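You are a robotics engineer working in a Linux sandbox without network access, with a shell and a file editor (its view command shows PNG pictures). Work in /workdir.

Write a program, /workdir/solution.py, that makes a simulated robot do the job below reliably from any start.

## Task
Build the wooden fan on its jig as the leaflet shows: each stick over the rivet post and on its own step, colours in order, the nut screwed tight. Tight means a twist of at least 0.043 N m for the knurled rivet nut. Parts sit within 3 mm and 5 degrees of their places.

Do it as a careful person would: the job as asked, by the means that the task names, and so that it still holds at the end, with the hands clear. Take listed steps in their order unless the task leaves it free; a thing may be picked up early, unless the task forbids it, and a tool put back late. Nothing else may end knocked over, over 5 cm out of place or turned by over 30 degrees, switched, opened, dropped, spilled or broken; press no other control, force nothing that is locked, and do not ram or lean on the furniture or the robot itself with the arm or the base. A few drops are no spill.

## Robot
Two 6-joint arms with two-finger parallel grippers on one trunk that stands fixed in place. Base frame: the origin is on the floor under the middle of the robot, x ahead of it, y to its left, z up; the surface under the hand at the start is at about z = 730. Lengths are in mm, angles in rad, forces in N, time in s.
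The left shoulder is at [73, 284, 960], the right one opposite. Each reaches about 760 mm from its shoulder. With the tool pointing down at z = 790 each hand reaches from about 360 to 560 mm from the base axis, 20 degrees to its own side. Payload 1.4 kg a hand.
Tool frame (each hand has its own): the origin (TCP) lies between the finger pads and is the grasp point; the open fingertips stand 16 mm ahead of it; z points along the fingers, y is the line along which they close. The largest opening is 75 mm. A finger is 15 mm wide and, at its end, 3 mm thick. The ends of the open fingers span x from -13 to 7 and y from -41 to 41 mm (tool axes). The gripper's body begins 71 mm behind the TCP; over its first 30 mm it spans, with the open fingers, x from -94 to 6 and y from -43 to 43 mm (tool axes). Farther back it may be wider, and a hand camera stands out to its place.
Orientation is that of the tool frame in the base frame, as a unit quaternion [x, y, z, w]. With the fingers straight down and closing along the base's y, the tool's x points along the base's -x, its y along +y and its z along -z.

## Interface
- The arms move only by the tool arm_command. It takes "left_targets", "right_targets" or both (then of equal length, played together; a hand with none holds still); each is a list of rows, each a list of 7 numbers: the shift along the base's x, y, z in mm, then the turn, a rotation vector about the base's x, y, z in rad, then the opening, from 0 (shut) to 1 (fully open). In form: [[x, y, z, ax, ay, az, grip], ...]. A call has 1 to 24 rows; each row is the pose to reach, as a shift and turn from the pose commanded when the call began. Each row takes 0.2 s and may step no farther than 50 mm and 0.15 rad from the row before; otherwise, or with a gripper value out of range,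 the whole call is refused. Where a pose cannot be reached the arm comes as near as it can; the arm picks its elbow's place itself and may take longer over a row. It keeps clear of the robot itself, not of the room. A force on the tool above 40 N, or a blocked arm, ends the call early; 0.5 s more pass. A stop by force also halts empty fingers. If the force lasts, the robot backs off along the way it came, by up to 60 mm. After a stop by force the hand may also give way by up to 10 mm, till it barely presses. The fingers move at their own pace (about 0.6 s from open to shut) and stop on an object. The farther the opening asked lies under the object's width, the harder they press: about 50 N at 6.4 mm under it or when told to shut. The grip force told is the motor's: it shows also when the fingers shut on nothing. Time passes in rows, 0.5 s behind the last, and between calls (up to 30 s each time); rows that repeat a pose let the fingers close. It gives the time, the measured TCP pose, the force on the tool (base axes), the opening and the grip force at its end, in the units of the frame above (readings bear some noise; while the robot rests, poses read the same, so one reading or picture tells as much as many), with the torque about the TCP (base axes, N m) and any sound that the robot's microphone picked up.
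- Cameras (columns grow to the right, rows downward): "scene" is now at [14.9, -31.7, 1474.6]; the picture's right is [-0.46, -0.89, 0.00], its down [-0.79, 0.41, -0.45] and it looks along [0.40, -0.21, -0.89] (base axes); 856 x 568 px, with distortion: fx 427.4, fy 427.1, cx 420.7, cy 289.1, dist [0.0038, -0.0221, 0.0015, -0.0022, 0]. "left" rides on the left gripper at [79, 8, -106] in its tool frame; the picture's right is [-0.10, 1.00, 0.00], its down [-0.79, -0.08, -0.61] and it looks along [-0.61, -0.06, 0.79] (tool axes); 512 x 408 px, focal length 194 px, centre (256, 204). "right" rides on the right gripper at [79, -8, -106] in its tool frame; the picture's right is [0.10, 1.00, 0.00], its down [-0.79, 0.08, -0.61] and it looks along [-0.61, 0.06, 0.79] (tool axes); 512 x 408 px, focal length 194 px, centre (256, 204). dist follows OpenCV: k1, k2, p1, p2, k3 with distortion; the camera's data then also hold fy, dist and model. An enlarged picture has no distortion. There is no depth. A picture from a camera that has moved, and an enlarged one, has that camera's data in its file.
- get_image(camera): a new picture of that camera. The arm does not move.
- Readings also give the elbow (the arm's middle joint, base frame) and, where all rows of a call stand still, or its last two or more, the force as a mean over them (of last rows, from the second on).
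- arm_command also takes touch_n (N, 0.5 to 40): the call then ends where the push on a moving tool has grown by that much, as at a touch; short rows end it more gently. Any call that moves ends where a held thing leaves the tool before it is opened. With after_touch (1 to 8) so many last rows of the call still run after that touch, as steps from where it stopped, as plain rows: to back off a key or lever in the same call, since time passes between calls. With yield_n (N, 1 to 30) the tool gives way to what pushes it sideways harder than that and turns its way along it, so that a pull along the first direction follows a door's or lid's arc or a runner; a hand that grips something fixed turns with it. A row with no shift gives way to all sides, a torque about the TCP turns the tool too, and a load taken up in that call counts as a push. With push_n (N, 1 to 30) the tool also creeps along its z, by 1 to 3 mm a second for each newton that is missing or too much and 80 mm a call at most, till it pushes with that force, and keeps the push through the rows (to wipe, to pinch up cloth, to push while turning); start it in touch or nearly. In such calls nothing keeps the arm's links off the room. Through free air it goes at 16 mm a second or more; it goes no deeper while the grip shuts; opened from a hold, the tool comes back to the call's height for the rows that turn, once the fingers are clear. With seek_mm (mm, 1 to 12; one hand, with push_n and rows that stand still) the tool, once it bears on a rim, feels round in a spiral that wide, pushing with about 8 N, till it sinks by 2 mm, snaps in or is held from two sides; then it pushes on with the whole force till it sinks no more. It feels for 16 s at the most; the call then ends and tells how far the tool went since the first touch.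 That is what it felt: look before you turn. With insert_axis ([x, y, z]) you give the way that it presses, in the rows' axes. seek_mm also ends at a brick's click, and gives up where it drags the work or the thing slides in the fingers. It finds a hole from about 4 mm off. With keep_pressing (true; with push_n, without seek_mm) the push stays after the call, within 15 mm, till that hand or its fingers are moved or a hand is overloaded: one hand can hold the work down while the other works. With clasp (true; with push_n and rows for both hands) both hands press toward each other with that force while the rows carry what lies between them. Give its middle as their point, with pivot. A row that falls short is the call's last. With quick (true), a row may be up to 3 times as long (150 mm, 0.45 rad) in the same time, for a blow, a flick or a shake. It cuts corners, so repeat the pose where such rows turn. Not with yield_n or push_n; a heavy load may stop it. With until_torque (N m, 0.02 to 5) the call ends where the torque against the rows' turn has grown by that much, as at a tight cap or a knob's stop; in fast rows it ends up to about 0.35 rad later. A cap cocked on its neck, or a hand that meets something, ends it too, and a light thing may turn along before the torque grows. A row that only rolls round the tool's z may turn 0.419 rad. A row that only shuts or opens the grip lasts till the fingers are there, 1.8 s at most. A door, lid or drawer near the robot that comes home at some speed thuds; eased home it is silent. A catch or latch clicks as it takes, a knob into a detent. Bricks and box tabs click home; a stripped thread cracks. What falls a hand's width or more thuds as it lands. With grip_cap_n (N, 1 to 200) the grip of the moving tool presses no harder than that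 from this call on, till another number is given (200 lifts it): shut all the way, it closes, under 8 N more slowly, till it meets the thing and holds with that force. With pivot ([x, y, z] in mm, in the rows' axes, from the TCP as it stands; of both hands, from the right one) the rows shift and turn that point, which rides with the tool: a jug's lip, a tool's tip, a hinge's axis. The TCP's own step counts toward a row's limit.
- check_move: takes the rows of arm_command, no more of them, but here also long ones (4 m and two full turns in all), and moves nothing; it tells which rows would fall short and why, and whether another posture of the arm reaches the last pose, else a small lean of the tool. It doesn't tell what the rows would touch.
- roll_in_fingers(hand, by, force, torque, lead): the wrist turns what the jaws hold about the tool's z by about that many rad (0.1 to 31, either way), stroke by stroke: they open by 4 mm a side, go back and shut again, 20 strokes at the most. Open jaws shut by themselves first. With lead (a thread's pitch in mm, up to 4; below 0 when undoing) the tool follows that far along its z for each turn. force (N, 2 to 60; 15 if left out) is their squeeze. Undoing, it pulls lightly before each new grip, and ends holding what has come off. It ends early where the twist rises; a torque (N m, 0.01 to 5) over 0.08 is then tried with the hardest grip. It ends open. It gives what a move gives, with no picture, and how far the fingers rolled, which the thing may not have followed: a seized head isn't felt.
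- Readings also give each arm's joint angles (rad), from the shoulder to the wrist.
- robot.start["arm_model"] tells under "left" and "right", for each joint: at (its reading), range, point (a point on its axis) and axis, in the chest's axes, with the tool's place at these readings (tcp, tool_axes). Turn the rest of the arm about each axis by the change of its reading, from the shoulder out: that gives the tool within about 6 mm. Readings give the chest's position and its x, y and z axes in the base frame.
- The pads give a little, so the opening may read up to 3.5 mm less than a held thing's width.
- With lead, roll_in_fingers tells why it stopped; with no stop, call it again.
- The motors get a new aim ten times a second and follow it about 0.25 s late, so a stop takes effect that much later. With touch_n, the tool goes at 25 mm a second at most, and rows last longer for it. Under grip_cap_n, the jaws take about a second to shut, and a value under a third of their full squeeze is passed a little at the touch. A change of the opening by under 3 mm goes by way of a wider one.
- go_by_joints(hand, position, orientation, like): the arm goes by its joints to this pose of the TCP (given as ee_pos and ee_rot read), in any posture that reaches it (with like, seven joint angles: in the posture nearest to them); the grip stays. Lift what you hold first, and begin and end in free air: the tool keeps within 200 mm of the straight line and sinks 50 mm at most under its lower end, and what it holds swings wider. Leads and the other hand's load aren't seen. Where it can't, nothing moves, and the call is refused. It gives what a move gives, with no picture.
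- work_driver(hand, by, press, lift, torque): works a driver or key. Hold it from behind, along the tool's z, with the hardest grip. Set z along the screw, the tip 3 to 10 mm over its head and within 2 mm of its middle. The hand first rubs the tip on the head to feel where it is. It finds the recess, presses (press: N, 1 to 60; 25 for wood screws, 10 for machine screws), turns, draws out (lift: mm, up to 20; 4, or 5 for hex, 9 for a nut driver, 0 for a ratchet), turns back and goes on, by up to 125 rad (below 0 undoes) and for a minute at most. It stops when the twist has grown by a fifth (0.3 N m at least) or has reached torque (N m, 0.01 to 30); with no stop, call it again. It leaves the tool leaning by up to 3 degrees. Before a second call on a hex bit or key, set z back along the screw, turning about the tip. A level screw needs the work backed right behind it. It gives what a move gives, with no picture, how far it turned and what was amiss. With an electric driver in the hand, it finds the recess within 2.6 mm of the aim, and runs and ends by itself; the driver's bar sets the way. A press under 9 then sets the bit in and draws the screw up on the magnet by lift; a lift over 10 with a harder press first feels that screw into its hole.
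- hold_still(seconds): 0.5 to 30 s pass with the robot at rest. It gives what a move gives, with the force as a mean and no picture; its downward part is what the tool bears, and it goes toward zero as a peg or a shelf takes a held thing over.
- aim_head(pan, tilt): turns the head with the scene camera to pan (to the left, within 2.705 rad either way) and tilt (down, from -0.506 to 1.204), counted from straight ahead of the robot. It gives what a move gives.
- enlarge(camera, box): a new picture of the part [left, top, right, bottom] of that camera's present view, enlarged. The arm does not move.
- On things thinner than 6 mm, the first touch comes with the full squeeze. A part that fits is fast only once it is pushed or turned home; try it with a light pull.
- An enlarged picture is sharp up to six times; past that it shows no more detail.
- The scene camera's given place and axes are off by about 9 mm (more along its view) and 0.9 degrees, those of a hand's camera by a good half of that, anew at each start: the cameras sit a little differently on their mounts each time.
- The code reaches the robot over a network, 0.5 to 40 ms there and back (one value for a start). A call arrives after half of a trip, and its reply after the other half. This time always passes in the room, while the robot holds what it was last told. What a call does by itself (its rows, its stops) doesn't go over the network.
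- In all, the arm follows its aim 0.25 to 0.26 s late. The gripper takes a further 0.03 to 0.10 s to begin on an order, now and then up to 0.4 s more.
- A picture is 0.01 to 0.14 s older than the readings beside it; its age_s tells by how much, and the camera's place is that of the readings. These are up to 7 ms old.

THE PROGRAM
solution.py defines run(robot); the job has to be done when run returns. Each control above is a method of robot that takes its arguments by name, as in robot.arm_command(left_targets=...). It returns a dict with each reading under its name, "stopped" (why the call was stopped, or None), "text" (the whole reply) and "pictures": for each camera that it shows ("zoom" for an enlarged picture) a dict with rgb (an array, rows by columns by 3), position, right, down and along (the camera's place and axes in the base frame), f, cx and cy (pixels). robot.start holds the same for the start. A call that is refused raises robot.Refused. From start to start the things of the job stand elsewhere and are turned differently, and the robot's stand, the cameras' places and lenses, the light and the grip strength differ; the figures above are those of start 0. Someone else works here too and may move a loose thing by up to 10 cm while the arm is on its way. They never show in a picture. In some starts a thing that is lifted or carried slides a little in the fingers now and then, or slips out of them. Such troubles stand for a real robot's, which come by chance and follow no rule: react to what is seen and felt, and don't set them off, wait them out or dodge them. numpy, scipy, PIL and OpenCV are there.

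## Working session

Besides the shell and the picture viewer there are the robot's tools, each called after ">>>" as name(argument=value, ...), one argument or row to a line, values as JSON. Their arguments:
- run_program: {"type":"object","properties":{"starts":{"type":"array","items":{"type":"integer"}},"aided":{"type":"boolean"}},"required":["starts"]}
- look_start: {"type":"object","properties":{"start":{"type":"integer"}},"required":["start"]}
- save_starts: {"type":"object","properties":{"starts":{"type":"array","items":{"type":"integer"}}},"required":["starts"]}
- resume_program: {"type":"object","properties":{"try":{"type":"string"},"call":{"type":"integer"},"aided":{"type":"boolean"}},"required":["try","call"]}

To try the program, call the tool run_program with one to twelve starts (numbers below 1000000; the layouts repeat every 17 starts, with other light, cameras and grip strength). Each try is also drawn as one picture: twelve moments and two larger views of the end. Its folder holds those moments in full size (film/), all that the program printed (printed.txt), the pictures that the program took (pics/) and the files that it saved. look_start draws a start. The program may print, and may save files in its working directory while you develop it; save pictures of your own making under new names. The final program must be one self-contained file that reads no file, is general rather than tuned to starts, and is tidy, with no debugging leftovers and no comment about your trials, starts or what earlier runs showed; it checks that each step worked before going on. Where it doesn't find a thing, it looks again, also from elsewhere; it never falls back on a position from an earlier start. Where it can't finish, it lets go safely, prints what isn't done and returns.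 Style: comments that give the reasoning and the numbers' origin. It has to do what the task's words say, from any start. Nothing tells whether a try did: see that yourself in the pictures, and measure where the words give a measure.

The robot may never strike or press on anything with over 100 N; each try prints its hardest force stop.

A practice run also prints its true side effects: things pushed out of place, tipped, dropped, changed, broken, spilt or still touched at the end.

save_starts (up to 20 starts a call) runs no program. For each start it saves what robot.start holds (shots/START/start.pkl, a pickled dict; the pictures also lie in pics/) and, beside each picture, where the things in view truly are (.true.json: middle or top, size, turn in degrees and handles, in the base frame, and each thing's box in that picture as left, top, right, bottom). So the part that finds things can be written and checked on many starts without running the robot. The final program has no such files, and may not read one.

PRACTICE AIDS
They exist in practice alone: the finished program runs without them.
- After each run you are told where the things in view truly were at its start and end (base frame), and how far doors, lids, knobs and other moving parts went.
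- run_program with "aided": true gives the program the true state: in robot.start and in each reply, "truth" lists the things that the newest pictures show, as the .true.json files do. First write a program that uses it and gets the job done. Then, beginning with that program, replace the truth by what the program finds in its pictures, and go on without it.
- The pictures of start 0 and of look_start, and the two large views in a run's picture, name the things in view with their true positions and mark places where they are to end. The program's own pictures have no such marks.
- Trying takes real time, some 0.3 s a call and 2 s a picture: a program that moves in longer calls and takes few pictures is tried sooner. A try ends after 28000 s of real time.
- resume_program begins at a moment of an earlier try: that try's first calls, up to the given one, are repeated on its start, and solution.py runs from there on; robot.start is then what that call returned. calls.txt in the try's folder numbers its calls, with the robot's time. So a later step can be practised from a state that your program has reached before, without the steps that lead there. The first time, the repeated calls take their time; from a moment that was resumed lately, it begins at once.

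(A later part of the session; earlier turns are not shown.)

```bash
cd /workdir && cat src/45_search.py src/50_plan.py src/55_eyes.py
```

```text
# ------------------------------------------------------------------------------------------
# Searching a wide view for likely places of things. The edge fit has the last word.
# ------------------------------------------------------------------------------------------

# Each stick's colour as a share of that of its cream diamonds, which takes out the light's cast.
COLOURS = {"guard": (0.37, 0.33, 0.35), "red": (0.78, 0.32, 0.36), "orange": (0.93, 0.57, 0.33),
           "yellow": (0.93, 0.84, 0.36), "green": (0.34, 0.66, 0.41), "blue": (0.28, 0.48, 0.91)}


def stick_colour(view, place):
    """The name of a stick's colour, or None where too little of it shows."""
    between = np.r_[14:68:4, DIAMONDS + DIAMOND_PITCH / 2]
    plain, cream = (apply(place, np.outer(xs, X)) for xs in (between, DIAMONDS))
    if view.sees(plain).sum() < 4 or view.sees(cream).sum() < 2:
        return None
    plain, cream = (np.median(view.colour(points[view.sees(points)]), axis=0) for points in (plain, cream))
    # Glare pales a colour, but hardly changes the direction in which it lies from cream.
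    return max(COLOURS, key=lambda name: unit(1 - np.array(COLOURS[name])) @ (1 - plain / (cream + 1)))


def is_white(view, place):
    colour = np.median(view.colour(apply(place, ring(5.7, 0))), axis=0)
    return colour.min() > 0.7 * colour.max()


class Chart:
    """A view laid out on a level plane, at one pixel a millimetre: rows along x, columns along y."""

    HEIGHT = 745.0  # between the table and the sticks on their racks

    def __init__(self, view):
        self.view, self.corner = view, np.array([STAND[1, 0], view.eye[1] - 420, self.HEIGHT])
        points = self.corner + np.moveaxis(np.indices((600, 840, 1)), 0, -1)[:, :, 0]
        steep = unit(view.eye - points)[..., 2] > 0.5  # flatter views are blurred and full of glare
        self.known = (view.sees(points) & steep).astype(np.uint8)
        # In logarithms, a difference between neighbours does not depend on the light.
        tone = np.log(cv2.GaussianBlur(view.colour(points), (0, 0), 0.8) + 6)
        self.pale, self.golden = tone.min(axis=2), tone[..., :2].mean(axis=2) - tone[..., 2]

    def place(self, view, cell, z, yaw=0.0):
        """The pose at height z that shows in this cell, by a newer estimate of the same view."""
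        pixels = self.view.project(self.corner + np.r_[cell, 0] + [0 * X, turn(yaw * Z) @ X])
        middle, ahead = view.on_plane(pixels, z)
        return level(middle, np.arctan2(*(ahead - middle)[1::-1]))

    def spots(self, image, width, contrast, areas, longest):
        """The cells and areas of patches that are less wide than width and stand out by contrast."""
        disc = cv2.getStructuringElement(cv2.MORPH_ELLIPSE, (width, width))
        above = cv2.morphologyEx(image, cv2.MORPH_TOPHAT, disc)
        # Cut off at half their height, strong patches keep their true size.
        marked = (above > np.maximum(contrast, cv2.dilate(above, np.ones((5, 5))) / 2)) * self.known
        _, _, boxes, middles = cv2.connectedComponentsWithStats(marked, connectivity=4)
        right = (boxes[:, 4] > areas[0]) & (boxes[:, 4] < areas[1]) & (boxes[:, 2:4].max(axis=1) < longest)
        return middles[right, ::-1], boxes[right, 4]

    def sticks(self):
        """The middle cell and the yaw of each row of seven diamonds; they grow toward the tip."""
        cells, areas = self.spots(self.pale, 13, 0.15, (10, 110), 18)
        apart, rows = length(cells[:, None] - cells) / (DIAMONDS[-1] - DIAMONDS[0]), []
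        for first, last in np.argwhere(np.abs(apart - 1) < 0.2):
            off = length(np.linspace(cells[first], cells[last], 7)[:, None] - cells)
            row = off.argmin(axis=1)
            if off.min(axis=1).max() < 2.2 and areas[row[4:]].sum() > areas[row[:3]].sum():
                rows.append((cells[row].mean(axis=0), np.arctan2(*(cells[last] - cells[first])[::-1])))
        return rows

    def small_parts(self, kind):
        if kind is WASHER_KIND:
            return self.spots(self.pale, 21, 0.2, (90, 330), 24)[0]
        return self.spots(self.golden, 31, 0.25, (70, 900), 75)[0]

    def plates(self):
        """Middle cells and yaws where a plate is paler than what lies round it and than its steps."""
        coarse, half = 4, 60
        known, pale = (cv2.resize(np.float32(image), None, None, 1 / coarse, 1 / coarse, cv2.INTER_AREA)
                       for image in (self.known, self.pale * self.known))
        across = np.moveaxis(np.mgrid[-half:half + 1, -half:half + 1, :1], 0, -1)[:, :, 0]
        yaws, scores, best = np.arange(0, 360, 6) * DEGREE, [], []
        for yaw in yaws:
            points = coarse * across @ turn(yaw * Z)
            outside = (np.abs(points) - (PLATE_TOP[2] - PLATE_MIDDLE))[..., :2].max(axis=-1)
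            x, y, _ = np.moveaxis(points + PLATE_MIDDLE, -1, 0)
            steps = (np.abs(np.hypot(x, y) - 138) < 10) & (np.abs(np.arctan2(y, x)) < STEP_ANGLES[0])
            means = []
            for part in ((outside < 0) & (outside > -20), (outside > 0) & (outside < 20), steps):
                total, share = (cv2.filter2D(image, -1, np.float32(part / part.sum()),
                                             borderType=cv2.BORDER_CONSTANT) for image in (pale, known))
                means.append(np.where(share > 0.5, total / np.maximum(share, 0.5), np.nan))
            rim, around, steps = means
            scores.append(np.nan_to_num(np.minimum(rim - around, (rim - steps) / 2)))
        scores = np.array(scores)
        for _ in range(3):
            at, row, column = np.unravel_index(np.argmax(scores), scores.shape)
            best.append((coarse * (np.array([row, column]) + 0.5), yaws[at]))
            scores[np.cos(yaws - yaws[at]) > 0.9, max(row - 15, 0):row + 15, max(column - 15, 0):column + 15] = 0
        return best


# ------------------------------------------------------------------------------------------
# Choosing the arm and the grip. Costs have no unit; 1 is "a little awkward".
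# ------------------------------------------------------------------------------------------

CRUISE = 835.0  # the TCP's height on its way: the fingertips pass 30 mm over the standing post
STAND = np.array([[-300, -430, 0], [140, 430, 893]], float)  # what the shoulders are mounted on
# The corners of the palm and of the camera's bracket, from where check_move finds the stand;
# the last one lies under the camera and keeps its view free.
HAND_CORNERS = np.array([[x, side * y, z] for side in (-1, 1) for x, y, z in (
    (-104, 82, -70), (25, 82, -70), (-104, 82, -130), (25, 82, -130), (120, 25, -140), (85, 15, -80))])
HANDOVER = 4.0  # the cost of laying a part down and taking it up anew


def gaps(places, points, corners):
    """How near points that ride on each of many poses come to the upright box round the corners."""
    points = points @ np.swapaxes(places[..., :3, :3], -1, -2) + places[..., None, :3, 3]
    outside = np.maximum(corners.min(axis=0) - points, points - corners.max(axis=0))
    return length(np.maximum(outside, 0)).min(axis=-1)


def clearances(places, points, obstacles):
    """The gaps to each of the obstacles, which are given as (pose, corners)."""
    return np.array([gaps(inverse(place) @ places, points, corners) for place, corners in obstacles])


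def strain(arm, tools):
    """Grows as the joints near their limits on the way down to these poses; endless beyond them."""
    joints = arm.solve(np.array([tools, pose(45 * Z) @ tools])) - arm.offsets
    room = np.minimum(joints - LOWEST, HIGHEST - joints).min(axis=0)
    # What the arm could still stretch: sag and the joints' offsets can use up some 20 mm of it.
    slack = (UPPER_ARM + FOREARM) * (1 - np.cos(joints[..., 2].min(axis=0) / 2))
    possible = (room.min(axis=-1) > 0.04) & (slack > 12) & (gaps(tools, HAND_CORNERS, STAND) > 10)
    room = np.maximum(room, 0.04)
    # Two hands with their cameras need some 280 mm between their wrists.
    apart = length((tools @ pose(WRIST))[..., :2, 3] - apply(arm.other.rest, WRIST)[:2])
    cost = (np.sum(0.06 / room / (room + 0.15), axis=-1) + (28 / np.maximum(slack, 12)) ** 2
            + np.clip(280 - apart, 0, None) / 5)
    return np.where(possible, cost, np.inf)


def lies_flat(kind, places):
    """Whether a thin part has no room under it; on a rack it lies 6 mm higher than the plate."""
    return (places[..., 2, 3] + kind.bottom < PLATE + 3) & (kind.ends < kind.bottom)


def taking(arm, kind, places):
    """The cost of each grip on a part at these places. A rolled hand can't reach a flat floor."""
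    askew = lies_flat(kind, places)[..., None] & (kind.rolls != 0)
    return np.where(askew, np.inf, kind.costs + strain(arm, places[..., None, :, :] @ kind.grips))


def free_spots(kind, obstacles, table):
    """Poses on the known part of the table where a part can lie with room for the fingers."""
    (near, right), (far, left) = table
    yaws = np.arange(0, 360, 10 if kind.folds == 1 else 360) * DEGREE
    spots = np.array([level([x, y, TABLE - kind.bottom], yaw) @ pose(-kind.at * X)
                      for x in np.arange(near, far, 15) for y in np.arange(right, left, 30)
                      for yaw in yaws])
    outline = along(contour(kind.corners, 1000 * Z), 12)[:, :3]
    for obstacle in obstacles:
        spots = spots[clearances(spots, outline, [obstacle])[0] > 20]
    points = (spots @ np.c_[outline, np.ones(len(outline))].T)[:, :2].transpose(0, 2, 1)
    return spots[np.all((points > table[0]) & (points < table[1]), axis=(1, 2))]


def plan(arms, thing, goals, jig, obstacles, table):
    """How best to get a part to one of the goals: (cost, arm, grip, goal, whether that is all).

    Where no grip serves both ends, the goal is a spot on the table from which another does.
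    """
    kind = thing.kind
    tips = np.vstack(fingers(kind.width + 19, 0, 0, 6))
    near = clearances(thing.pose @ kind.grips, tips, obstacles)
    high = [apply(*obstacle)[:, 2].max() > thing.pose[2, 3] + kind.ends - 1 for obstacle in obstacles]
    crowding = np.sum(np.clip(12 - near[high], 0, None) ** 2, axis=0) / 12
    take = np.array([taking(arm, kind, thing.pose) + crowding for arm in arms])[:, None]
    tools = jig @ goals[:, None] @ kind.grips
    # Facing along the fan, the camera has the whole jig in view. Its -x is where the tool faces.
    facing = (1 + tools[..., :3, 0] @ jig[:3, 0]) * (kind.folds > 1)
    put = np.array([strain(arm, tools) + facing for arm in arms])
    options = [(take + put, goals, True)]
    spots = free_spots(kind, obstacles, table) if (take + put).min() > HANDOVER + 2 else []
    if len(spots):
        again = np.array([taking(arm, kind, spots) for arm in arms])
        onward = (again + put.min(axis=1, keepdims=True)).min(axis=(0, 2))
        lay = np.array([strain(arm, spots[:, None] @ kind.grips) for arm in arms])
        options.append((take + lay + onward[:, None] + HANDOVER, spots, False))
    costs, ends, direct = min(options, key=lambda option: option[0].min())
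    arm, end, grip = np.unravel_index(np.argmin(costs), costs.shape)
    return costs.min(), arms[arm], kind.grips[grip], ends[end], direct


# ------------------------------------------------------------------------------------------
# Finding and measuring things with the hand cameras.
# ------------------------------------------------------------------------------------------

KINDS = {"post": POST_KIND, "washer": WASHER_KIND, "nut": NUT_KIND,
         **dict.fromkeys(COLOURS, STICK_KIND), "guard": GUARD_KIND}
ANYWHERE = doubt(30, 8, 3, 10)  # a part that may lie on the table, the jig or a rack
SURE = 0.8  # the share of matching edge points that a thing needs where none was expected


class Eyes:
    def __init__(self, robot):
        self.arms = [Arm(robot, "left"), Arm(robot, "right")]
        self.arms[0].other, self.arms[1].other = self.arms[::-1]
        self.world = World(self.arms)
        self.jig, self.racks = Thing("jig", JIG_KIND), []

    def fitted(self):
        return [thing for thing in self.world.things if thing.carrier is self.jig]

    def loose(self, name):
        return [thing for thing in self.world.things if thing.name == name and not thing.carrier]

    def views(self, arm, pictures, hidden_by=(), bodies=()):
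        bodies = [*bodies, *(apply(arm.place, body) for body in gripper_bulk(arm.width)),
                  *(body for thing in hidden_by if thing for body in thing.bulk)]
        return [View(picture, arm.place @ arm.mount, bodies) for picture in pictures]

    def close_up(self, arm, thing, margin):
        corners = thing.kind.corners
        if thing.carrier is arm:
            corners = corners[corners[:, 0] < 40]
        return arm.photograph(apply(thing.place, corners), margin)

    def calibrate(self, arm):
        """Finds where the camera sits on the hand from where it sees the open fingertips."""
        tips = end_of(fingers(arm.width, -14, 0.65, 8.3), TIP - 24, arm.mount[:3, 3])
        view = View(arm.photograph(apply(arm.place, tips.lines[0][:, :3]), 16), arm.mount)
        fit = max((best_fit([view], tips, pose(z * Z), doubt(8, 5, 0.3, 0.5), 16, keep=5)
                   for z in range(-12, 13, 6)), key=lambda fit: fit.quality)
        # A fit on a finger's ridge instead of its outline gets three quarters of the edges.
        arm.calibrated = fit.quality > 0.86
        if arm.calibrated:
            arm.mount = inverse(fit.pose) @ arm.mount

    def locate(self, arm, thing, picture, radius, yaws=(0.0,)):
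        """Measures a loose thing near where it is thought to be; tells whether it was there."""
        self.world.loosen(thing, doubt(radius / 4, 0.01, 0.01, 0.2 + np.ptp(yaws) / DEGREE / 4))
        prior = self.world.expect(arm, thing)
        views = self.views(arm, [picture], [arm.held, *(self.fitted() if thing is self.jig else ())])
        radius += 2 * np.sqrt(max(prior[0, 0], prior[1, 1]))
        fit = best_fit(views, thing.shape, thing.pose, prior, radius, yaws)
        if fit.quality < SURE:  # an error of tilt or height distorts what the scan compares
            fit = max(fit, Fit(views, thing.shape, thing.pose, prior, 8, fit.step), key=lambda fit: fit.quality)
        other = thing.name in COLOURS and stick_colour(views[0], fit.pose) not in (None, thing.name)
        if fit.quality < GOOD or other:
            return False
        self.world.learn(arm, thing, fit)
        return True

    def measure(self, arm, thing, pictures, prior, radius=3.0, hidden_by=(), shape=None, start=pose()):
        """Fits a thing that rides on an arm or the jig; start and the doubt are in its own axes."""
        axes = np.kron(np.eye(2), thing.place[:3, :3])
        return best_fit(self.views(arm, pictures, hidden_by), shape or thing.shape, thing.place @ start,
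                        axes @ prior @ axes.T, radius)

    def trial(self, arm, place, spread):
        """The doubt in the pose of a new thing as the arm's camera sees it."""
        lever, slot = arm.leverage(place[:3, 3]), self.world.slot(arm)
        return spread + lever @ self.world.doubt[np.ix_(slot, slot)] @ lever.T

    def recognise(self, arm, views, thing, fit):
        """Takes a fit for this thing, if it agrees with what is known of it."""
        prior, step = self.world.expect(arm, thing), step_between(thing.pose, fit.pose)
        agrees = step @ np.linalg.solve(prior + fit.doubt, step) < 30  # chi square, six numbers
        if agrees:
            self.world.learn(arm, thing, Fit(views, thing.shape, thing.pose, prior, 1.0, step))
        return agrees

    def search(self, arm, missing):
        """Takes in what a wide view shows: the jig, all sticks, and the missing small parts."""
        picture = arm.panorama()
        self.world.fade(arm)
        chart = Chart(self.views(arm, [picture], [arm.held])[0])
        # Sticks show an arm's errors best and so come first, unless some may lie on a moved jig.
        if not self.fitted():
            self.find_sticks(arm, picture, chart)
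        self.find_jig(arm, picture, chart)
        if self.jig in self.world.things:
            if self.fitted():
                self.find_sticks(arm, picture, chart)
            for name in missing & {"post", "washer", "nut"}:
                self.find_small_parts(arm, picture, chart, name)

    def find_jig(self, arm, picture, chart):
        spread = doubt(30, 0.3, 0.05, 10)
        for cell, yaw in chart.plates():
            place = chart.place(self.views(arm, [picture])[0], cell, PLATE, yaw) @ pose(-PLATE_MIDDLE)
            fan = [apply(place @ thing.pose, body) for thing in self.fitted() for body in thing.shape.bulk]
            views, prior = self.views(arm, [picture], [arm.held], fan), self.trial(arm, place, spread)
            steps = scan(views[0], self.jig.shape, place, 30, np.arange(-6, 7, 3) * DEGREE, 3)[0]
            fit = max((Fit(views, self.jig.shape, place, prior, reach, step)
                       for step in steps for reach in (5, 14)), key=lambda fit: fit.quality)
            if fit.quality > 0.72 and fit.count > 100:
                if self.jig not in self.world.things or not self.recognise(arm, views, self.jig, fit):
                    self.world.put(self.jig, place, spread)
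                    self.world.learn(arm, self.jig, fit)
                return

    def find_sticks(self, arm, picture, chart):
        for cell, yaw in chart.sticks():
            views = self.views(arm, [picture], [arm.held])
            place = chart.place(views[0], cell, STICK_LEVEL, yaw) @ pose(-DIAMONDS[3] * X)
            fit = best_fit(views, STICK_KIND.shape, place, self.trial(arm, place, ANYWHERE), 4)
            name = stick_colour(views[0], fit.pose)
            on_post = self.fitted() and length(fit.pose[:2, 3] - self.jig.pose[:2, 3]) < 8
            if fit.quality < SURE or not name or on_post:
                continue
            if any(self.recognise(arm, views, twin, fit) for twin in self.loose(name)):
                continue
            stick = Thing(name, KINDS[name])
            self.world.put(stick, raised(place, STICK_KIND.bottom - stick.kind.bottom), doubt(30, 0.7, 0.3, 10))
            if self.recognise(arm, views, stick, fit):
                self.racks.append(stick.pose)
            else:
                self.world.put(stick, place, ANYWHERE)
                self.world.learn(arm, stick, fit)

    def find_small_parts(self, arm, picture, chart, name):
        kind, spread = KINDS[name], doubt(30, 8, 0.3, 30)
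        yaws = np.arange(0, 90, 15) * DEGREE if kind is POST_KIND else (0.0,)
        for cell in chart.small_parts(kind):
            views = self.views(arm, [picture], [arm.held])
            # What stands out is the top of a washer or nut, but the lower half of the post.
            top = PLATE - kind.bottom - 6
            place = raised(chart.place(views[0], cell, max(top, PLATE)), min(top - PLATE, 0))
            if self.taken(place):
                continue
            fit = best_fit(views, kind.shape, place, self.trial(arm, place, spread), 14, yaws)
            whole = views[0].sees(apply(fit.pose, kind.corners)).all()
            if fit.quality >= SURE and whole and is_white(views[0], fit.pose) == (kind is WASHER_KIND):
                if not self.taken(fit.pose):
                    part = Thing(name, kind)
                    self.world.put(part, place, spread)
                    self.world.learn(arm, part, fit)

    def taken(self, place):
        """Whether what shows at a place is one of the jig's pins or a small part already known."""
        x, y, _ = apply(inverse(self.jig.pose), place[:3, 3])
        pins = abs(np.hypot(x, y) - 137) < 22 and abs(np.arctan2(y, x)) < STEP_ANGLES[0] + 0.25
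        return pins or any(length(thing.place[:2, 3] - place[:2, 3]) < 22
                           for thing in self.world.things if thing.kind.folds > 1)
```

```bash
cd /workdir && cat src/60_hands.py src/70_job.py; cat dev/wrap.py dev/build.sh dev/ed.py dev/v.py
```

```text
# ------------------------------------------------------------------------------------------
# Picking up and putting in place.
# ------------------------------------------------------------------------------------------

POST_TOP = POST_HEIGHT - SOCKET_DEPTH
# Where to aim, in mm off the measured place, when a part has not gone in at once.
NUDGES = 0.8 * np.array([0 * X, 0 * X, X, -X, Y, -Y, 0 * X, 2 * X, -2 * X, X + Y, -X - Y, X - Y, Y - X])
PAD_GIVE = 4.5  # the opening reads up to 3.5 mm under a held thing's width, and is noisy
# The nut goes down by its 1 mm pitch for six turns. Fingers that squeeze it with 18 N slip at
# some 0.16 N m: well over the 0.043 N m asked, and clear of the 0.07 N m that the wrist's own
# friction can show.
THREAD, SQUEEZE, TIGHT = 6.0, 18, 0.115


class Hands(Eyes):
    def lose(self, thing):
        self.world.forget(thing)
        raise Trouble(f"the {thing.name} is not where it was")

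    def holds(self, arm, kind):
        return kind.width - PAD_GIVE < arm.width < kind.width + 3

    def pick(self, arm, thing, grip):
        kind = thing.kind
        arm.opening = kind.width + 19
        arm.travel(raised(thing.pose @ grip, 45), CRUISE)
        yaws = np.arange(-4, 5, 2) * DEGREE if kind.folds < 12 else (0.0,)
        if not self.locate(arm, thing, self.close_up(arm, thing, 22), 8, yaws):
            self.lose(thing)
        # Over a floor, the fingers are lined up just above it and then set down on it.
        hover = kind.bottom - kind.ends + 2.5 if lies_flat(kind, thing.pose) else 0.0
        for _ in range(4):
            arm.settle(raised(thing.pose @ grip, hover))
            if not self.locate(arm, thing, self.close_up(arm, thing, 8), 3):
                self.lose(thing)
            miss = step_between(raised(thing.pose @ grip, hover), arm.place)
            if length(miss[:2]) < 2.0 and abs(miss[2]) < 1.0:
                break
        if hover:
            arm.sink(raised(thing.pose @ grip, hover - 5), 1.2)
        held = inverse(arm.place) @ thing.pose
        arm.set_fingers(0)
        if not self.holds(arm, kind):
            arm.set_fingers(kind.width + 19)
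            self.lose(thing)
        held[1, 3] = 0  # the fingers have pushed it to their middle
        thing.came_from, thing.pose, thing.carrier, arm.held = thing.pose, held, arm, thing
        arm.move(raised(arm.place, 25))

    def aim(self, arm, goal):
        """The tool pose that brings the held thing to a pose on the jig."""
        return self.jig.pose @ goal @ inverse(arm.held.pose)

    def miss(self, arm, goal):
        return step_between(self.jig.pose @ goal, arm.held.place)

    def see_jig(self, arm, radius=3.0):
        whole = arm.photograph(self.jig.bulk[0], 10)
        if not self.locate(arm, self.jig, whole, radius):
            self.lose(self.jig)
        return whole

    def see_held(self, arm, whole):
        """Measures the part in the fingers, where it may have slid or tipped."""
        part = arm.held
        pictures = [self.close_up(arm, part, 14), whole]
        fit = self.measure(arm, part, pictures, doubt(1.0, 0.7, 1.0, 2))
        if fit.quality < 0.85:
            grasp = pose(apply(inverse(part.pose), (TIP - 3) * Z))
            fits = [self.measure(arm, part, pictures, doubt(4, 3, 3, 2), 12, start=grasp @ pose(
                rotation=turn(tilt * DEGREE * part.pose[1, :3])) @ inverse(grasp)) for tilt in range(-15, 16, 5)]
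            fit = max(fit, *fits, key=lambda other: other.quality + 0.06 * (other is fit))
        if fit.quality < GOOD or not self.holds(arm, part.kind):
            raise Trouble(f"the {part.name} is not seen in the fingers")
        part.pose = inverse(arm.place) @ fit.pose

    def see_post(self, arm):
        """Where the post's tip is on the jig: it has half a millimetre of play in its socket."""
        post = self.fitted()[0]
        tip = end_of([SHAFT], POST_HEIGHT - 7, apply(inverse(post.place) @ arm.place, arm.mount[:3, 3]))
        picture = arm.photograph(apply(post.place, SHAFT), 6)
        fit = self.measure(arm, post, [picture], doubt(0.8, 0.1, 0.1, 0.1), 2.0, [arm.held], tip)
        if fit.quality < GOOD:
            raise Trouble("the post is not seen in its socket")
        return apply(inverse(self.jig.pose), fit.pose[:3, 3]) * [1, 1, 0]

    def arrive(self, arm, mouth):
        """Carries the part to just beyond its mouth, where both are in plain view."""
        arm.travel(raised(self.aim(arm, mouth), 16) @ pose(-12 * X), self.cruise(arm))
        self.see_held(arm, self.see_jig(arm, 8))

    def cruise(self, arm):
        """The post hangs lower from the fingers than the other parts."""
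        return CRUISE + 25 * (arm.held.kind is POST_KIND)

    def line_up(self, arm, goal):
        for _ in range(4):
            arm.settle(self.aim(arm, goal))
            whole = self.see_jig(arm)
            miss = self.miss(arm, goal)
            if length(miss[:2]) < 1.0 and abs(miss[2]) < 1.5 and abs(miss[5]) < 0.8 * DEGREE:
                break
        return whole

    def engage(self, arm, mouth, depth):
        """Lowers the part from its mouth by depth. The arm is soft, so one that misses rests lightly."""
        for nudge in NUDGES:
            self.line_up(arm, pose(nudge + 2 * Z) @ mouth)
            arm.sink(self.aim(arm, pose(nudge - (depth + 2) * Z) @ mouth), 1.2)
            self.see_held(arm, self.see_jig(arm))
            miss = self.miss(arm, mouth)
            if miss[2] < -0.7 * depth and length(miss[:2]) < 2.5:
                return
        raise Trouble(f"the {arm.held.name} does not go in")

    def seat_post(self, arm, goal):
        mouth = raised(goal, SOCKET_DEPTH)
        self.arrive(arm, mouth)
        self.engage(arm, mouth, SOCKET_DEPTH)

    def over_post(self, arm, goal):
        """Brings the part to the post; gives the pose in which its underside meets the tip."""
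        mouth = raised(goal, POST_TOP - arm.held.kind.bottom - goal[2, 3])
        self.arrive(arm, mouth)
        return pose(self.see_post(arm)) @ mouth

    def thread(self, arm, goal):
        mouth = self.over_post(arm, goal)
        # The fingertips reach below the part, so it is let go where they are just clear.
        tips = apply(inverse(arm.held.pose), np.vstack(fingers(arm.width, 0, 0, 3)))
        drop = max(arm.held.kind.bottom - tips[:, 2].min(), 0) + 0.5
        way = mouth[2, 3] - goal[2, 3] - drop
        self.engage(arm, mouth, min(way, 8))
        arm.sink(self.aim(arm, raised(mouth, -way)))

    def start_nut(self, arm, goal):
        """The thread takes the nut at the first touch; lifting it then would pull the post out."""
        mouth = self.over_post(arm, goal)
        self.see_held(arm, self.line_up(arm, raised(mouth, 7)))
        self.line_up(arm, raised(mouth, 6))
        try:
            arm.sink(self.aim(arm, raised(mouth, -4)), 1.2)
            arm.move(self.aim(arm, raised(mouth, -3) @ level(yaw=-0.25)))
        except Trouble as trouble:
            print(trouble)

    def let_go(self, arm, place, carrier=None):
        part, arm.held = arm.held, None
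        self.world.put(part, place, doubt(4, 1, 0.3, 2))
        part.carrier = carrier
        arm.set_fingers(part.kind.width + 8)
        arm.move(raised(arm.place, 55), 8)

    def lay_down(self, arm, spot):
        kind = arm.held.kind
        tool = raised(spot, max(kind.bottom - kind.ends, 0)) @ inverse(arm.held.pose)
        arm.travel(raised(tool, 25), self.cruise(arm))
        arm.settle(raised(tool, 3))
        arm.sink(raised(tool, -3), 1.2)
        self.let_go(arm, spot)

    def offset(self, arm, part):
        """How far a part on the jig lies from its place, as a step; None if it isn't seen there."""
        post, whole = self.fitted()[0], self.see_jig(arm)
        if part is post:
            return np.r_[self.see_post(arm), 0, 0, 0]
        pictures = [arm.photograph(apply(part.place, ring(12, 0)), 8), whole]
        stump = [apply(post.place, SHAFT[SHAFT[:, 2] > POST_HEIGHT - 3])]
        stump[0] = np.vstack([stump[0], apply(part.place, ring(2.8, 0))])
        views = self.views(arm, pictures, bodies=stump * (part.kind is not NUT_KIND))
        fit = best_fit(views, part.shape, part.place, doubt(0.6, 3, 0.5, 1.5), 4)
        return fit.step if fit.quality >= GOOD else None

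    def tighten(self, arm, nut, grip, first, last):
        """Turns the nut, stroke by stroke, till it is down and the fingers slip on it."""
        home, middle, slips = POST_TOP + NUT_HEIGHT - THREAD - 1.5, (first + last) / 2, 0
        arm.opening = NUT_KIND.width + 11
        arm.travel(raised(self.jig.pose @ level(nut.pose[2, 3] * Z, middle) @ grip, 30), CRUISE)
        self.see_jig(arm, 8)
        arm.settle(self.jig.pose @ level(nut.pose[2, 3] * Z, middle) @ grip)
        for _ in range(int(3 * THREAD * 2 * np.pi / (first - last))):
            step = self.offset(arm, nut)
            if step is None:
                self.lose(nut)
            nut.pose = raised(nut.pose, 0.5 * step[2])
            if slips >= 2 and nut.pose[2, 3] < home + 2:
                return arm.move(raised(arm.place, 55), 8)
            axis = self.jig.pose @ level(nut.pose[2, 3] * Z)
            # A nut that binds while it is still high up is turned back once.
            start, end = (last, first) if slips >= 2 else (first, last)
            arm.swing(axis, grip, middle, start)
            arm.set_fingers(0, SQUEEZE)
            # A little push keeps the post down in its socket.
            arm.swing(raised(axis, -1.5), grip, start, end)
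            slips = slips + 1 if arm.twist > TIGHT and self.holds(arm, NUT_KIND) else 0
            arm.set_fingers(NUT_KIND.width + 11)
            arm.swing(axis, grip, end, middle)
        raise Trouble("the nut does not come tight")


# ------------------------------------------------------------------------------------------
# The job, in the leaflet's order.
# ------------------------------------------------------------------------------------------

HALF_FAN = ["guard", "red", "orange", "yellow", "green", "blue"]
# Where a hand goes to look round: its x, how far inward of its shoulder, its z, its yaw inward and
# its pitch (degrees). No hand goes outward of its shoulder before it is known what stands there.
LOOKOUTS = [(330, 0, 975, 0, 12), (310, 170, 975, 20, 12), (270, 20, 960, 0, -15),
            (250, 240, 940, 0, -15), (400, 90, 930, 0, 14), (380, 280, 920, 0, 14),
            (300, 90, 900, -25, 0), (300, 200, 900, 45, 0)]
SETBACKS = 8  # for one part, before giving up


def leaflet():
    """The name of each part in turn, with the poses on the jig that all count as its place."""
    top = STEP_HEIGHTS[-1] - GUARD_KIND.bottom
    steps = [("post", -SOCKET_DEPTH, 0), ("washer", WASHER_HEIGHT, 0)]
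    steps += [(name, height - KINDS[name].bottom, angle)
              for name, height, angle in zip(HALF_FAN + HALF_FAN[::-1], STEP_HEIGHTS, STEP_ANGLES)]
    steps += [("washer", top + WASHER_HEIGHT, 0), ("nut", POST_TOP + NUT_HEIGHT - 1.5, 0)]
    return [(name, np.array([level(z * Z, yaw + more) for more in
                             np.linspace(0, 2 * np.pi, KINDS[name].folds, endpoint=False)]))
            for name, z, yaw in steps]


class Job(Hands):
    def __init__(self, robot):
        super().__init__(robot)
        self.steps, self.checked, self.tight = leaflet(), 0, False
        self.working, self.table = None, None

    @property
    def to_do(self):
        return self.steps[len(self.fitted()):]

    def lacking(self, name):
        held = sum(bool(arm.held) and arm.held.name == name for arm in self.arms)
        return sum(other == name for other, _ in self.to_do) - held - len(self.loose(name))

    def missing(self):
        return {name for name in KINDS if self.lacking(name) > 0} | ({"jig"} - {
            thing.name for thing in self.world.things})

    def use(self, arm):
        if self.working not in (None, arm):
            self.working.travel(self.working.rest, 900)
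        self.working = arm

    def look_round(self):
        """Looks from place to place till each arm knows its errors and nothing is missing."""
        lookouts = [(arm, hand([x, arm.base[1] - arm.sign * inward, z], -arm.sign * yaw * DEGREE, pitch * DEGREE))
                    for pair in range(0, len(LOOKOUTS), 2) for arm in self.arms[::-1]
                    for x, inward, z, yaw, pitch in LOOKOUTS[pair:pair + 2]]
        first, last = self.table is None, self.working
        if not first:  # what has gone missing is most likely near where the hand was at work
            lookouts.sort(key=lambda lookout: length(lookout[1][:2, 3] - last.place[:2, 3])
                          + 200 * (lookout[0] is not last))
        for count, (arm, place) in enumerate(lookouts, 1):
            self.use(arm)
            arm.opening = 0 if arm.calibrated else OPENING
            arm.travel(place, 900)
            if not arm.calibrated:
                self.calibrate(arm)
            if arm.calibrated:
                self.search(arm, self.missing())
            for name in COLOURS:  # one too many: the stick found earlier has been moved
                for stale in self.loose(name)[:max(-self.lacking(name), 0)]:
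                    self.world.forget(stale)
            if not self.missing() and all(arm.calibrated for arm in self.arms) and (count >= 4 or not first):
                break
        if self.missing() & {"jig", *(name for name, _ in self.to_do[:1])} or first and self.missing():
            raise Trouble("not found: " + ", ".join(sorted(self.missing())))
        if first:
            self.mark_out()

    def mark_out(self):
        """The table reaches at least as far as the things on it, and so does the free room.

        Each arm is to rest folded up high, and turned as far outward as that room allows.
        """
        corners = np.vstack([apply(*obstacle) for obstacle in self.obstacles()])[:, :2]
        self.table = corners.min(axis=0) - 15, corners.max(axis=0)
        for arm, edge in zip(self.arms, (self.table[1][1], self.table[0][1])):
            # The folded hand stands 300 mm out from the swing axis.
            swing = arm.sign * np.arcsin(np.clip(arm.sign * (edge - arm.base[1]) / 300, 0, 0.85))
            arm.rest = hand(arm.base + turn(swing * Z) @ [200, 0, 30], swing)

    def obstacles(self, but=None):
        return ([(thing.place, thing.kind.corners) for thing in self.world.things if thing is not but]
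                + [(place, RACK) for place in self.racks])

    def plan_for(self, thing, goals):
        return plan(self.arms, thing, goals, self.jig.pose, self.obstacles(thing), self.table)

    def choose(self):
        """Of two like parts, takes the one that leaves the easier work for both."""
        name, goals = self.to_do[0]
        later = [goals for other, goals in self.to_do[1:] if other == name]
        choices = []
        for thing in self.loose(name):
            cost, *way = self.plan_for(thing, goals)
            cost += sum(min(self.plan_for(other, then)[0], 100) for then in later
                        for other in self.loose(name) if other is not thing)
            choices.append((cost, thing, *way))
        return min(choices, key=lambda choice: choice[0])

    def fetch(self):
        cost, part, arm, grip, goal, direct = self.choose()
        if cost == np.inf:
            raise Trouble(f"neither arm can bring the {part.name} to its place")
        self.use(arm)
        self.pick(arm, part, grip)
        if direct:
            self.deliver(arm, goal)
        else:
            self.lay_down(arm, goal)

    def deliver(self, arm, goal):
        {POST_KIND: self.seat_post, NUT_KIND: self.start_nut}.get(arm.held.kind, self.thread)(arm, goal)
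        self.let_go(arm, goal, self.jig)

    def put_aside(self, arm):
        """Lays the held part where it is easiest to take up again, else where it came from."""
        part = arm.held
        spots = free_spots(part.kind, self.obstacles(part), self.table)
        costs = (strain(arm, spots @ inverse(part.pose))
                 + np.min([taking(each, part.kind, spots).min(axis=-1) for each in self.arms], axis=0))
        self.lay_down(arm, spots[np.argmin(costs)] if np.isfinite(costs).any() else part.came_from)

    def check(self, arm):
        """The last part must lie within the task's 3 mm and 5 degrees, with a margin."""
        part = self.fitted()[-1]
        arm.travel(raised(part.place @ part.grip, 40), CRUISE)
        step = self.offset(arm, part)
        if step is None or length(step[:2]) > 2.5 or abs(step[2]) > 3 or abs(step[5]) > 4 * DEGREE:
            self.lose(part)
        self.checked = len(self.fitted())

    def advance(self, setbacks):
        arm = self.working
        if self.table is None or self.missing() & {"jig", *(name for name, _ in self.to_do[:1])}:
            if arm.held and setbacks > 2:
                self.put_aside(arm)
            self.look_round()
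        elif arm.held:
            goals = self.to_do[0][1]
            costs = strain(arm, self.aim(arm, goals))
            if setbacks % 3 and costs.min() < 2 * HANDOVER:
                self.deliver(arm, goals[np.argmin(costs)])
            else:
                self.put_aside(arm)
        elif self.checked < len(self.fitted()):
            self.check(arm)
        elif self.to_do:
            self.fetch()
        else:
            nut = self.fitted()[-1]
            arm, *stroke = best_stroke(self.arms, self.jig.pose @ level(nut.pose[2, 3] * Z))
            self.use(arm)
            self.tighten(arm, nut, *stroke)
            self.tight = True


# ================= development wrapper (not part of the final program) =================
import pickle, time, os, json, traceback
np.set_printoptions(precision=2, suppress=True, linewidth=200)
_LOG = open('log.txt', 'w'); _FITS = []; _PECKS = []; _STATE = dict(t=0.0, calls=0, pic=0)
def log(*a):
    print(f"[{_STATE['t']:6.1f} c{_STATE['calls']}]", *a, file=_LOG, flush=True)
def dg(s): return np.r_[s[:3], s[3:] / DEGREE]
class _Robot:
    def __init__(s, r): s._r = r; s.start = r.start; s.Refused = r.Refused
    def __getattr__(s, n):
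        if n.startswith('__'): raise AttributeError(n)
        def f(**kw):
            r = getattr(s._r, n)(**kw); _STATE['calls'] += 1; _STATE['t'] = r.get('time_s', _STATE['t']); _STATE['last'] = r if 'right_wrist_force' in r else _STATE.get('last')
            if n not in ('arm_command', 'enlarge', 'get_image') or r.get('stopped') or 'reach' in r['text'] or 'sound' in r['text'] or 'heard' in r['text'] or 'short' in r['text']:
                log('CALL', n, {k: v for k, v in kw.items() if 'targets' not in k}, ' | '.join(l for l in r['text'].split('\n') if not l.startswith(('left_', 'right_', 'chest', 'time_s', 'head'))))
            return r
        return f
def overlay(view, shape, place, label=''):
    im = (np.clip((view.picture.rgb[:, :, ::-1] / 255) ** .75 * 1.1, 0, 1) * 255).astype(np.uint8).copy()
    px = view.draw(shape, place)[1]; ok = view.free[view.cell(px)] > 0
    for u in px[ok]: cv2.circle(im, (int(round(u[0])), int(round(u[1]))), 0 if view.picture.focal < 300 else 1, (255, 0, 255), -1)
    cv2.putText(im, label, (4, 400), 0, .5, (0, 0, 255), 1, cv2.LINE_AA); return im
_best_fit = best_fit
def best_fit(views, shape, place, prior, radius, yaws=(0.0,), *a, **kw):
    t = time.process_time(); fit = _best_fit(views, shape, place, prior, radius, yaws, *a, **kw); n = len(_FITS)
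    name = {id(k.shape): s for s, k in globals().items() if isinstance(k, Kind)}.get(id(shape), 'other').replace('_KIND', '')
    log(f'  fit{n} {name} q={fit.quality:.2f} n={fit.count} r={radius:.0f}', dg(fit.step), f'{time.process_time() - t:.2f}s')
    _FITS.append(dict(name=name, shape=None if name != 'other' else shape.lines, place=place, prior=prior, radius=radius, yaws=yaws, step=fit.step, q=fit.quality,
                      views=[(v.picture.number, v.camera, np.packbits(v.free)) for v in views]))
    return fit
_pic_init = Picture.__init__
def _pi(s, data):
    _pic_init(s, data); s.number = _STATE['calls']
Picture.__init__ = _pi
def _traced(cls, name, after=None):
    f = getattr(cls, name)
    def g(s, *a, **kw):
        if not after: log(name, *[getattr(x, 'name', getattr(x, 'side', '')) for x in a])
        r = f(s, *a, **kw)
        if after: after(s, a, r)
        return r
    setattr(cls, name, g)
_traced(Arm, 'settle', lambda s, a, r: log('  settle miss(read)', dg(step_between(a[0], s.place)), 'dq', (s.joints - s.joints_for(a[0])) * 1e3, s.ways) or _PECKS.append((s.side, s.joints, s.solve(s.sent), s.joints_for(a[0]), s.ways, s.joints_for(raised(a[0], 20)))))
_traced(Arm, 'sink', lambda s, a, r: log('  sink miss(read)', dg(step_between(a[0], s.place)), 'F', _STATE['last'][s.side + '_wrist_force']))
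_traced(Arm, 'set_fingers', lambda s, a, r: log('  fingers', a[0], '->', s.width, _STATE['last'][s.side + '_gripper_force']))
_traced(World, 'learn', lambda s, a, r: log('    learn', a[1].name, a[1].pose[:3, 3], round(yaw_of(a[1].pose) / DEGREE, 1), 'off', a[0].offsets / DEGREE, 'left', dg(a[0].leftover)))
_trouble = Trouble.__init__
Trouble.__init__ = lambda s, *a: (log('TROUBLE', *a), _trouble(s, *a))[1]
for _n in ('pick', 'let_go', 'arrive', 'engage', 'lay_down', 'screw'):
    if hasattr(Bench, _n): _traced(Bench, _n)
_traced(Bench, 'miss', lambda s, a, r: log('  MISS', dg(r)))
_traced(Bench, 'see_held', lambda s, a, r: log('  in hand', dg(step_between(DOWN, a[0].held.pose))))
_traced(Bench, 'see_post', lambda s, a, r: log('  post', r, s.post.pose[:3, 3]))
_traced(Job, 'choose', lambda s, a, r: log('PLAN', len(s.to_do), f'{r[0]:.1f}', r[1].name, r[1].pose[:3, 3], r[2].side, dg(step_between(DOWN, r[3]))[3:], r[4][:3, 3], round(yaw_of(r[4]) / DEGREE), r[5]))
class _Pickler(pickle.Pickler):
    def persistent_id(s, o):
        if isinstance(o, _Robot): return 'robot'
        if isinstance(o, Picture): return 'lens'
        if isinstance(o, (Kind, Shape)):
            for n, k in globals().items():
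                if n.endswith('_KIND') and (k is o or k.shape is o): return n + ('' if k is o else '.shape')
        if isinstance(o, type) and o.__name__ in ('Job', 'Arm', 'World', 'Thing'): return o.__name__
def checkpoint(job, tag=''):
    _Pickler(open(f"ck_{_STATE['calls']}.pkl", 'wb')).dump(job); log('CHECKPOINT', tag)
def restore(robot, path):
    class U(pickle.Unpickler):
        def persistent_load(s, n):
            if n == 'lens': return Picture(pickle.load(open('/workdir/shots/0/start.pkl', 'rb'))['pictures']['right'])
            return robot if n == 'robot' else eval(n)
    _STATE['calls'] = int(path.split('_')[-1][:-4]); return U(open(path, 'rb')).load()
_run = globals().get('run')
def run(robot):
    try: (globals().get('main') or _run)(_Robot(robot))
    except Exception: log(traceback.format_exc()); print(traceback.format_exc()[-150:])
    finally: pickle.dump(_FITS, open('fits.pkl', 'wb')); pickle.dump(_PECKS, open('pecks.pkl', 'wb'))
#!/bin/bash
# build.sh [dev files...]: no args = clean build
cd /workdir; cat src/*.py > solution.py; for f in "$@"; do cat dev/$f.py >> solution.py; done; python3 -m py_compile solution.py
def sub(path, a, b, n=1):
    path='/workdir/'+path; s=open(path).read(); assert a in s, (path,a); open(path,'w').write(s.replace(a,b,n))
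def between(path, a, b, new):
    path='/workdir/'+path; s=open(path).read(); i=s.index(a); j=s.index(b,i) if b else len(s); open(path,'w').write(s[:i]+new+s[j:])
"""viewer: v.py RUN cols scale items...   items: c43 (picture of call 43), c40-50, f12 (fit overlay), f12-15"""
import sys, glob, json, pickle, re, os
sys.path.insert(0, '/workdir/dev')
from mont import mont
exec(''.join(open(f).read() for f in sorted(glob.glob('/workdir/src/*.py'))))
np.set_printoptions(precision=2, suppress=True, linewidth=200)
src = open('/workdir/dev/wrap.py').read(); exec(src[src.index('def overlay'):src.index('_best_fit =')]); exec(src[src.index('def dg'):src.index('class _Robot')])
class Run:
    def __init__(s, name):
        s.dir = glob.glob(f'/workdir/runs/{name}')[0]
        s.fits = pickle.load(open(s.dir + '/fits.pkl', 'rb')) if os.path.exists(s.dir + '/fits.pkl') else []
        fs = sorted(glob.glob(s.dir + '/pics/*zoom.png'), key=lambda f: int(f.split('/')[-1].split('_')[0]))
        calls = [int(l.split()[0].rstrip(':.')) for l in open(s.dir + '/calls.txt') if 'enlarge' in l]
        s.files = dict(zip(calls[::-1], fs[::-1]))
    def picture(s, call):
        f = s.files[call]; d = json.load(open(f[:-4] + '.json')); d['rgb'] = cv2.imread(f)[:, :, ::-1].copy(); return Picture(d)
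    def fit(s, n):
        d = s.fits[n]; vs = []
        for num, cam, free in d['views']:
            v = View(s.picture(num), cam); v.free = np.unpackbits(free).reshape(v.free.shape); vs.append(v)
        return vs, (Shape(d['shape']) if d['name'] == 'other' else globals()[d['name'] + '_KIND'].shape), d
if __name__ == '__main__':
    ims, lab = [], []; r = Run(sys.argv[1])
    for a in sys.argv[4:]:
        if a[0] not in 'cf': r = Run(a); continue
        lo, hi = int(a[1:].split('-')[0]), int(a[1:].split('-')[-1])
        for n in range(lo, hi + 1):
            if a[0] == 'c':
                if n in r.files: ims.append((np.clip((cv2.imread(r.files[n]) / 255) ** .75 * 1.1, 0, 1) * 255).astype(np.uint8)); lab.append(f'c{n}')
            elif n < len(r.fits):
                vs, sh, d = r.fit(n); ims.append(overlay(vs[0], sh, stepped(d['place'], d['step']), f"{d['name']} q={d['q']:.2f}")); lab.append(f"f{n} c{d['views'][0][0]}")
    mont(ims, '/workdir/my/m.png', int(sys.argv[2]), float(sys.argv[3]), lab)
```

```bash
cd /workdir && cat dev/x6.py dev/x5.py my/s2.py; ls my/src_ctx3; cat my/src_ctx3/70_job.py; cat my/p1.py; cat my/s4.py 2>/dev/null; ls my | tail -20
```

```text
def wrench(A): l = _STATE['last']; return np.array(l[A.side + '_wrist_force']), np.array(l[A.side + '_torque'])
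def look(job, A, nut):
    job.see_jig(A); nut.pose[:2, 3] = 0; ok = job.measure(A, nut, [job.close_up(A, nut, 14)], doubt(.4, 3, .1, .1), 3)
    log('NUT', ok, nut.pose[:3, 3], 'hand', dg(step_between(nut.place, A.place))[:3], yaw_of(A.place @ DOWN) / DEGREE)
def swing(A, centre, grip, a, b, **kw):
    path = np.array([A.joints_for(centre @ level(yaw=y) @ grip) for y in np.linspace(a, b, int(abs(b - a) / .11) + 2)])
    path = path + FRICTION * np.clip(np.gradient(path, axis=0) / .002, -1, 1)
    A.play([*path[1:]] + [path[-1]] * kw.pop('hold', 0), **kw)
def main(robot):
    job = restore(robot, '/workdir/runs/022_start0/ck_612.pkl')
    A = job.arms[1]; nut = [t for t in job.world.things if t.name == 'nut'][0]
    grip = NUT_KIND.grip(0, 0, 0); a, b = 90 * DEGREE, -82.5 * DEGREE
    for cap in (14, 14, 14, 14, 14, 14, 20, 30):
        c = job.jig.pose @ level((1 + nut.pose[2, 3]) * Z)
        swing(A, c, grip, 0, a); m = step_between(c, A.place)[:3]
        A.set_fingers(0, grip_cap_n=cap)
        for u, v in ((a, 0), (0, b)):
            swing(A, raised(c, -1.5), grip, u, v, hold=4); log('end', cap, step_between(c, A.place)[:3], *wrench(A), A.width, 'lag6', (A.joints - A.solve(A.sent))[5] * 1e3)
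        A.set_fingers(28, grip_cap_n=200); log('open', *wrench(A)); swing(A, c, grip, b, 0); look(job, A, nut); checkpoint(job)

def main(robot):
    job = Job(robot); seed(job, 7); data = []
    for A in job.arms:
        job.use(A); at = np.array([470, -25, 0]) - A.base; swing = np.arctan2(at[1], at[0])
        def look(r, z, yaw, pitch=0):
            T = hand(A.base * [1, 1, 0] + turn(swing * Z) @ [r, 0, z], swing + yaw * A.sign, pitch) ; T[:3, 3] -= apply(T, WRIST) * [1, 1, 0] - T[:3, 3] * [1, 1, 0]
            A.play([A.solve(T)]); last = _STATE['last']; pic = job.overview(A)
            job.locate(A, job.jig, [pic], 14, np.arange(-4, 5, 2) * DEGREE)
            fit = _best_fit(job.views(A, [pic]), job.jig.shape, job.jig.pose, doubt(10, 10, 3, 3), 4)
            data.append((A.side, np.array(last[A.side + '_joint angles']), A.joints, job.jig.pose, inverse(A.place) @ fit.pose, fit.quality))
        A.travel(hand(A.base * [1, 1, 0] + turn(swing * Z) @ [330, 0, 900], swing), 900); log('cal', job.calibrate(A))
        for r in (330, 380, 420, 460, 490, 505, 515, 522, 528, 515, 490, 420): look(r, 820, .9)
        for r, z, yaw in ((420, 820, 0), (420, 820, -.9), (420, 900, .9), (420, 960, .9), (350, 960, .5), (490, 820, 1.8), (420, 820, 1.8)): look(r, z, yaw)
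    pickle.dump(data, open('data.pkl', 'wb'))
import sys; sys.path.insert(0,'/workdir/dev')
from v import *
import time
class R: pass
def load(s):
    out,start=pickle.load(open(f'/workdir/my/survey{s}.pkl','rb')); r=R(); r.start=start; job=Job(r); return job,out
def goto(job,o):
    A=job.arms[o['side']=='right']; A.joints,A.mount,A.width=o['joints'],o['mount2'],o['width']
    return A,Picture(dict(rgb=o['rgb'],f=o['f'],cx=o['c'][0],cy=o['c'][1]))
if __name__=='__main__':
    ims=[];lab=[]
    for s in map(int,sys.argv[1].split(',')):
        job,out=load(s)
        for i in map(int,sys.argv[2].split(',')):
            A,p=goto(job,out[i]); v=job.views(A,[p])[0]; t=time.time(); c=Chart(v)
            im=(np.clip((np.exp(c.tone)/255)**.75*1.1,0,1)*255*(.4+.6*c.known[...,None])).astype(np.uint8)[:,:,::-1].copy()
            P=lambda q:(int(q[1]-c.corner[1]),int(q[0]-c.corner[0]))
            for T in c.sticks(): cv2.line(im,P(T[:3,3]),P(apply(T,160*X)),(255,0,255),1); cv2.circle(im,P(T[:3,3]),5,(255,0,255),2)
            for q in c.washers(): cv2.circle(im,(int(q[1]),int(q[0])),14,(255,255,0),2)
            for q in c.brass(): cv2.circle(im,(int(q[1]),int(q[0])),18,(0,0,255),2)
            for T in c.jigs(): cv2.polylines(im,[np.array([P(q) for q in apply(T,PLATE_TOP)])],True,(0,255,0),2); cv2.circle(im,P(T[:3,3]),8,(0,255,0),2)
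            ims.append(im); lab.append(f'{s}/{i} {c.score:.2f} {time.time()-t:.1f}s')
    mont(ims,'/workdir/my/m.png',4,.56,lab)
00_head.py
10_shapes.py
20_vision.py
30_arm.py
35_kinds.py
40_world.py
45_search.py
50_plan.py
60_hands.py
70_job.py


# ------------------------------------------------------------------------------------------
# The job, in the leaflet's order.
# ------------------------------------------------------------------------------------------

HALF_FAN = ["guard", "red", "orange", "yellow", "green", "blue"]
KINDS = {"post": POST_KIND, "washer": WASHER_KIND, "nut": NUT_KIND, "guard": GUARD_KIND,
         **dict.fromkeys(HALF_FAN[1:], STICK_KIND)}


def leaflet():
    """The name of each part in turn, with the poses on the jig that all count as its place."""
    top = STEP_HEIGHTS[-1] - GUARD_KIND.bottom
    steps = [("post", -SOCKET_DEPTH, 0), ("washer", WASHER_HEIGHT, 0)]
    steps += [(name, height - KINDS[name].bottom, angle)
              for name, height, angle in zip(HALF_FAN + HALF_FAN[::-1], STEP_HEIGHTS, STEP_ANGLES)]
    steps += [("washer", top + WASHER_HEIGHT, 0), ("nut", top + WASHER_HEIGHT + NUT_HEIGHT, 0)]
    return [(name, np.array([level(z * Z, yaw + more) for more in
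                             np.linspace(0, 2 * np.pi, KINDS[name].folds, endpoint=False)]))
            for name, z, yaw in steps]


class Job(Bench):
    def __init__(self, robot):
        super().__init__(robot)
        self.to_do, self.racks, self.working = leaflet(), [], None

    def loose(self, name):
        return [thing for thing in self.world.things if thing.name == name and not thing.carrier]

    def mark_out(self):
        """The table reaches at least as far as the things on it, and so does the free room.

        Each arm is to rest folded up high, and turned as far outward as that room allows.
        """
        self.racks = [thing.pose for thing in self.world.things if thing.name in HALF_FAN]
        corners = np.vstack([apply(*obstacle) for obstacle in self.obstacles()])[:, :2]
        self.table = corners.min(axis=0) - 15, corners.max(axis=0)
        for arm, edge in zip(self.arms, (self.table[1][1], self.table[0][1])):
            # The folded hand stands 300 mm out from the swing axis.
            swing = arm.sign * np.arcsin(np.clip(arm.sign * (edge - arm.base[1]) / 300, 0, 0.85))
            arm.rest = hand(arm.base + turn(swing * Z) @ [200, 0, 30], swing)

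    def use(self, arm):
        if self.working not in (None, arm):
            self.working.travel(self.working.rest, 900)
        self.working = arm

    def obstacles(self, but=None):
        return ([(thing.place, thing.kind.corners) for thing in self.world.things if thing is not but]
                + [(place, RACK) for place in self.racks])

    def plan_for(self, thing, goals):
        return plan(self.arms, thing, goals, self.jig.pose, self.obstacles(thing), self.table)

    def choose(self):
        """Of two like parts, takes the one that leaves the easier work for both."""
        name, goals = self.to_do[0]
        later = [goals for other, goals in self.to_do[1:] if other == name]
        choices = []
        for thing in self.loose(name):
            cost, *way = self.plan_for(thing, goals)
            cost += sum(min(self.plan_for(other, then)[0], 100) for then in later
                        for other in self.loose(name) if other is not thing)
            choices.append((cost, thing, *way))
        return min(choices, key=lambda choice: choice[0])

    def advance(self):
        cost, thing, arm, grip, goal, direct = self.choose()
        if cost == np.inf:
            raise Trouble(f"neither arm can bring the {thing.name} to its place")
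        self.use(arm)
        self.pick(arm, thing, grip)
        if not direct:
            return self.lay_down(arm, goal)
        {POST_KIND: self.seat_post, NUT_KIND: self.screw}.get(thing.kind, self.thread)(arm, goal)
        self.to_do.pop(0)
import sys; sys.path.insert(0,'/workdir/dev')
from v import *
import time
class R: pass
exec(open('/workdir/dev/seed.py').read())
r=R(); r.start=pickle.load(open('/workdir/shots/0/start.pkl','rb'))
def desc(g): 
    y=abs(yaw_of(g@DOWN))>1; return ('R' if y else '')+('' if abs(g[2,2])>.9999 else f"({np.degrees(np.arcsin(g[0,2]))*(-1 if y else 1):.0f},{np.degrees(np.arcsin(g[2,1])):.0f})")
t0=time.time()
for s in (map(int,sys.argv[1:]) if sys.argv[1:] else range(17)):
    job=Job(r); seed(job,s); out=[]
    while job.loose(job.to_do[0][0]) and len(out)<30:
        cost,t,a,g,e,d=job.choose(); cost=job.plan_for(t,job.to_do[0][1])[0]
        out.append(f"{t.name[:2]}{a.side[0].upper()}{cost:.0f}{desc(g) if t.kind.folds==1 else ''}"+('' if d else f'>{e[0,3]:.0f},{e[1,3]:.0f},{yaw_of(e)/DEGREE:.0f}'))
        t.pose=e
        if d: t.carrier=job.jig; job.to_do.pop(0)
        if len(job.to_do)==1: break
    print(s,' '.join(out))
print(time.time()-t0)
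m0.png
m1.png
m2.png
m3.png
n1.py
p1.py
q.py
rows.pkl
s1.py
s2.py
s3.py
src_ctx3
survey0.pkl
survey10.pkl
survey13.pkl
survey2.pkl
survey3.pkl
survey6.pkl
survey7.pkl
survey9.pkl
```

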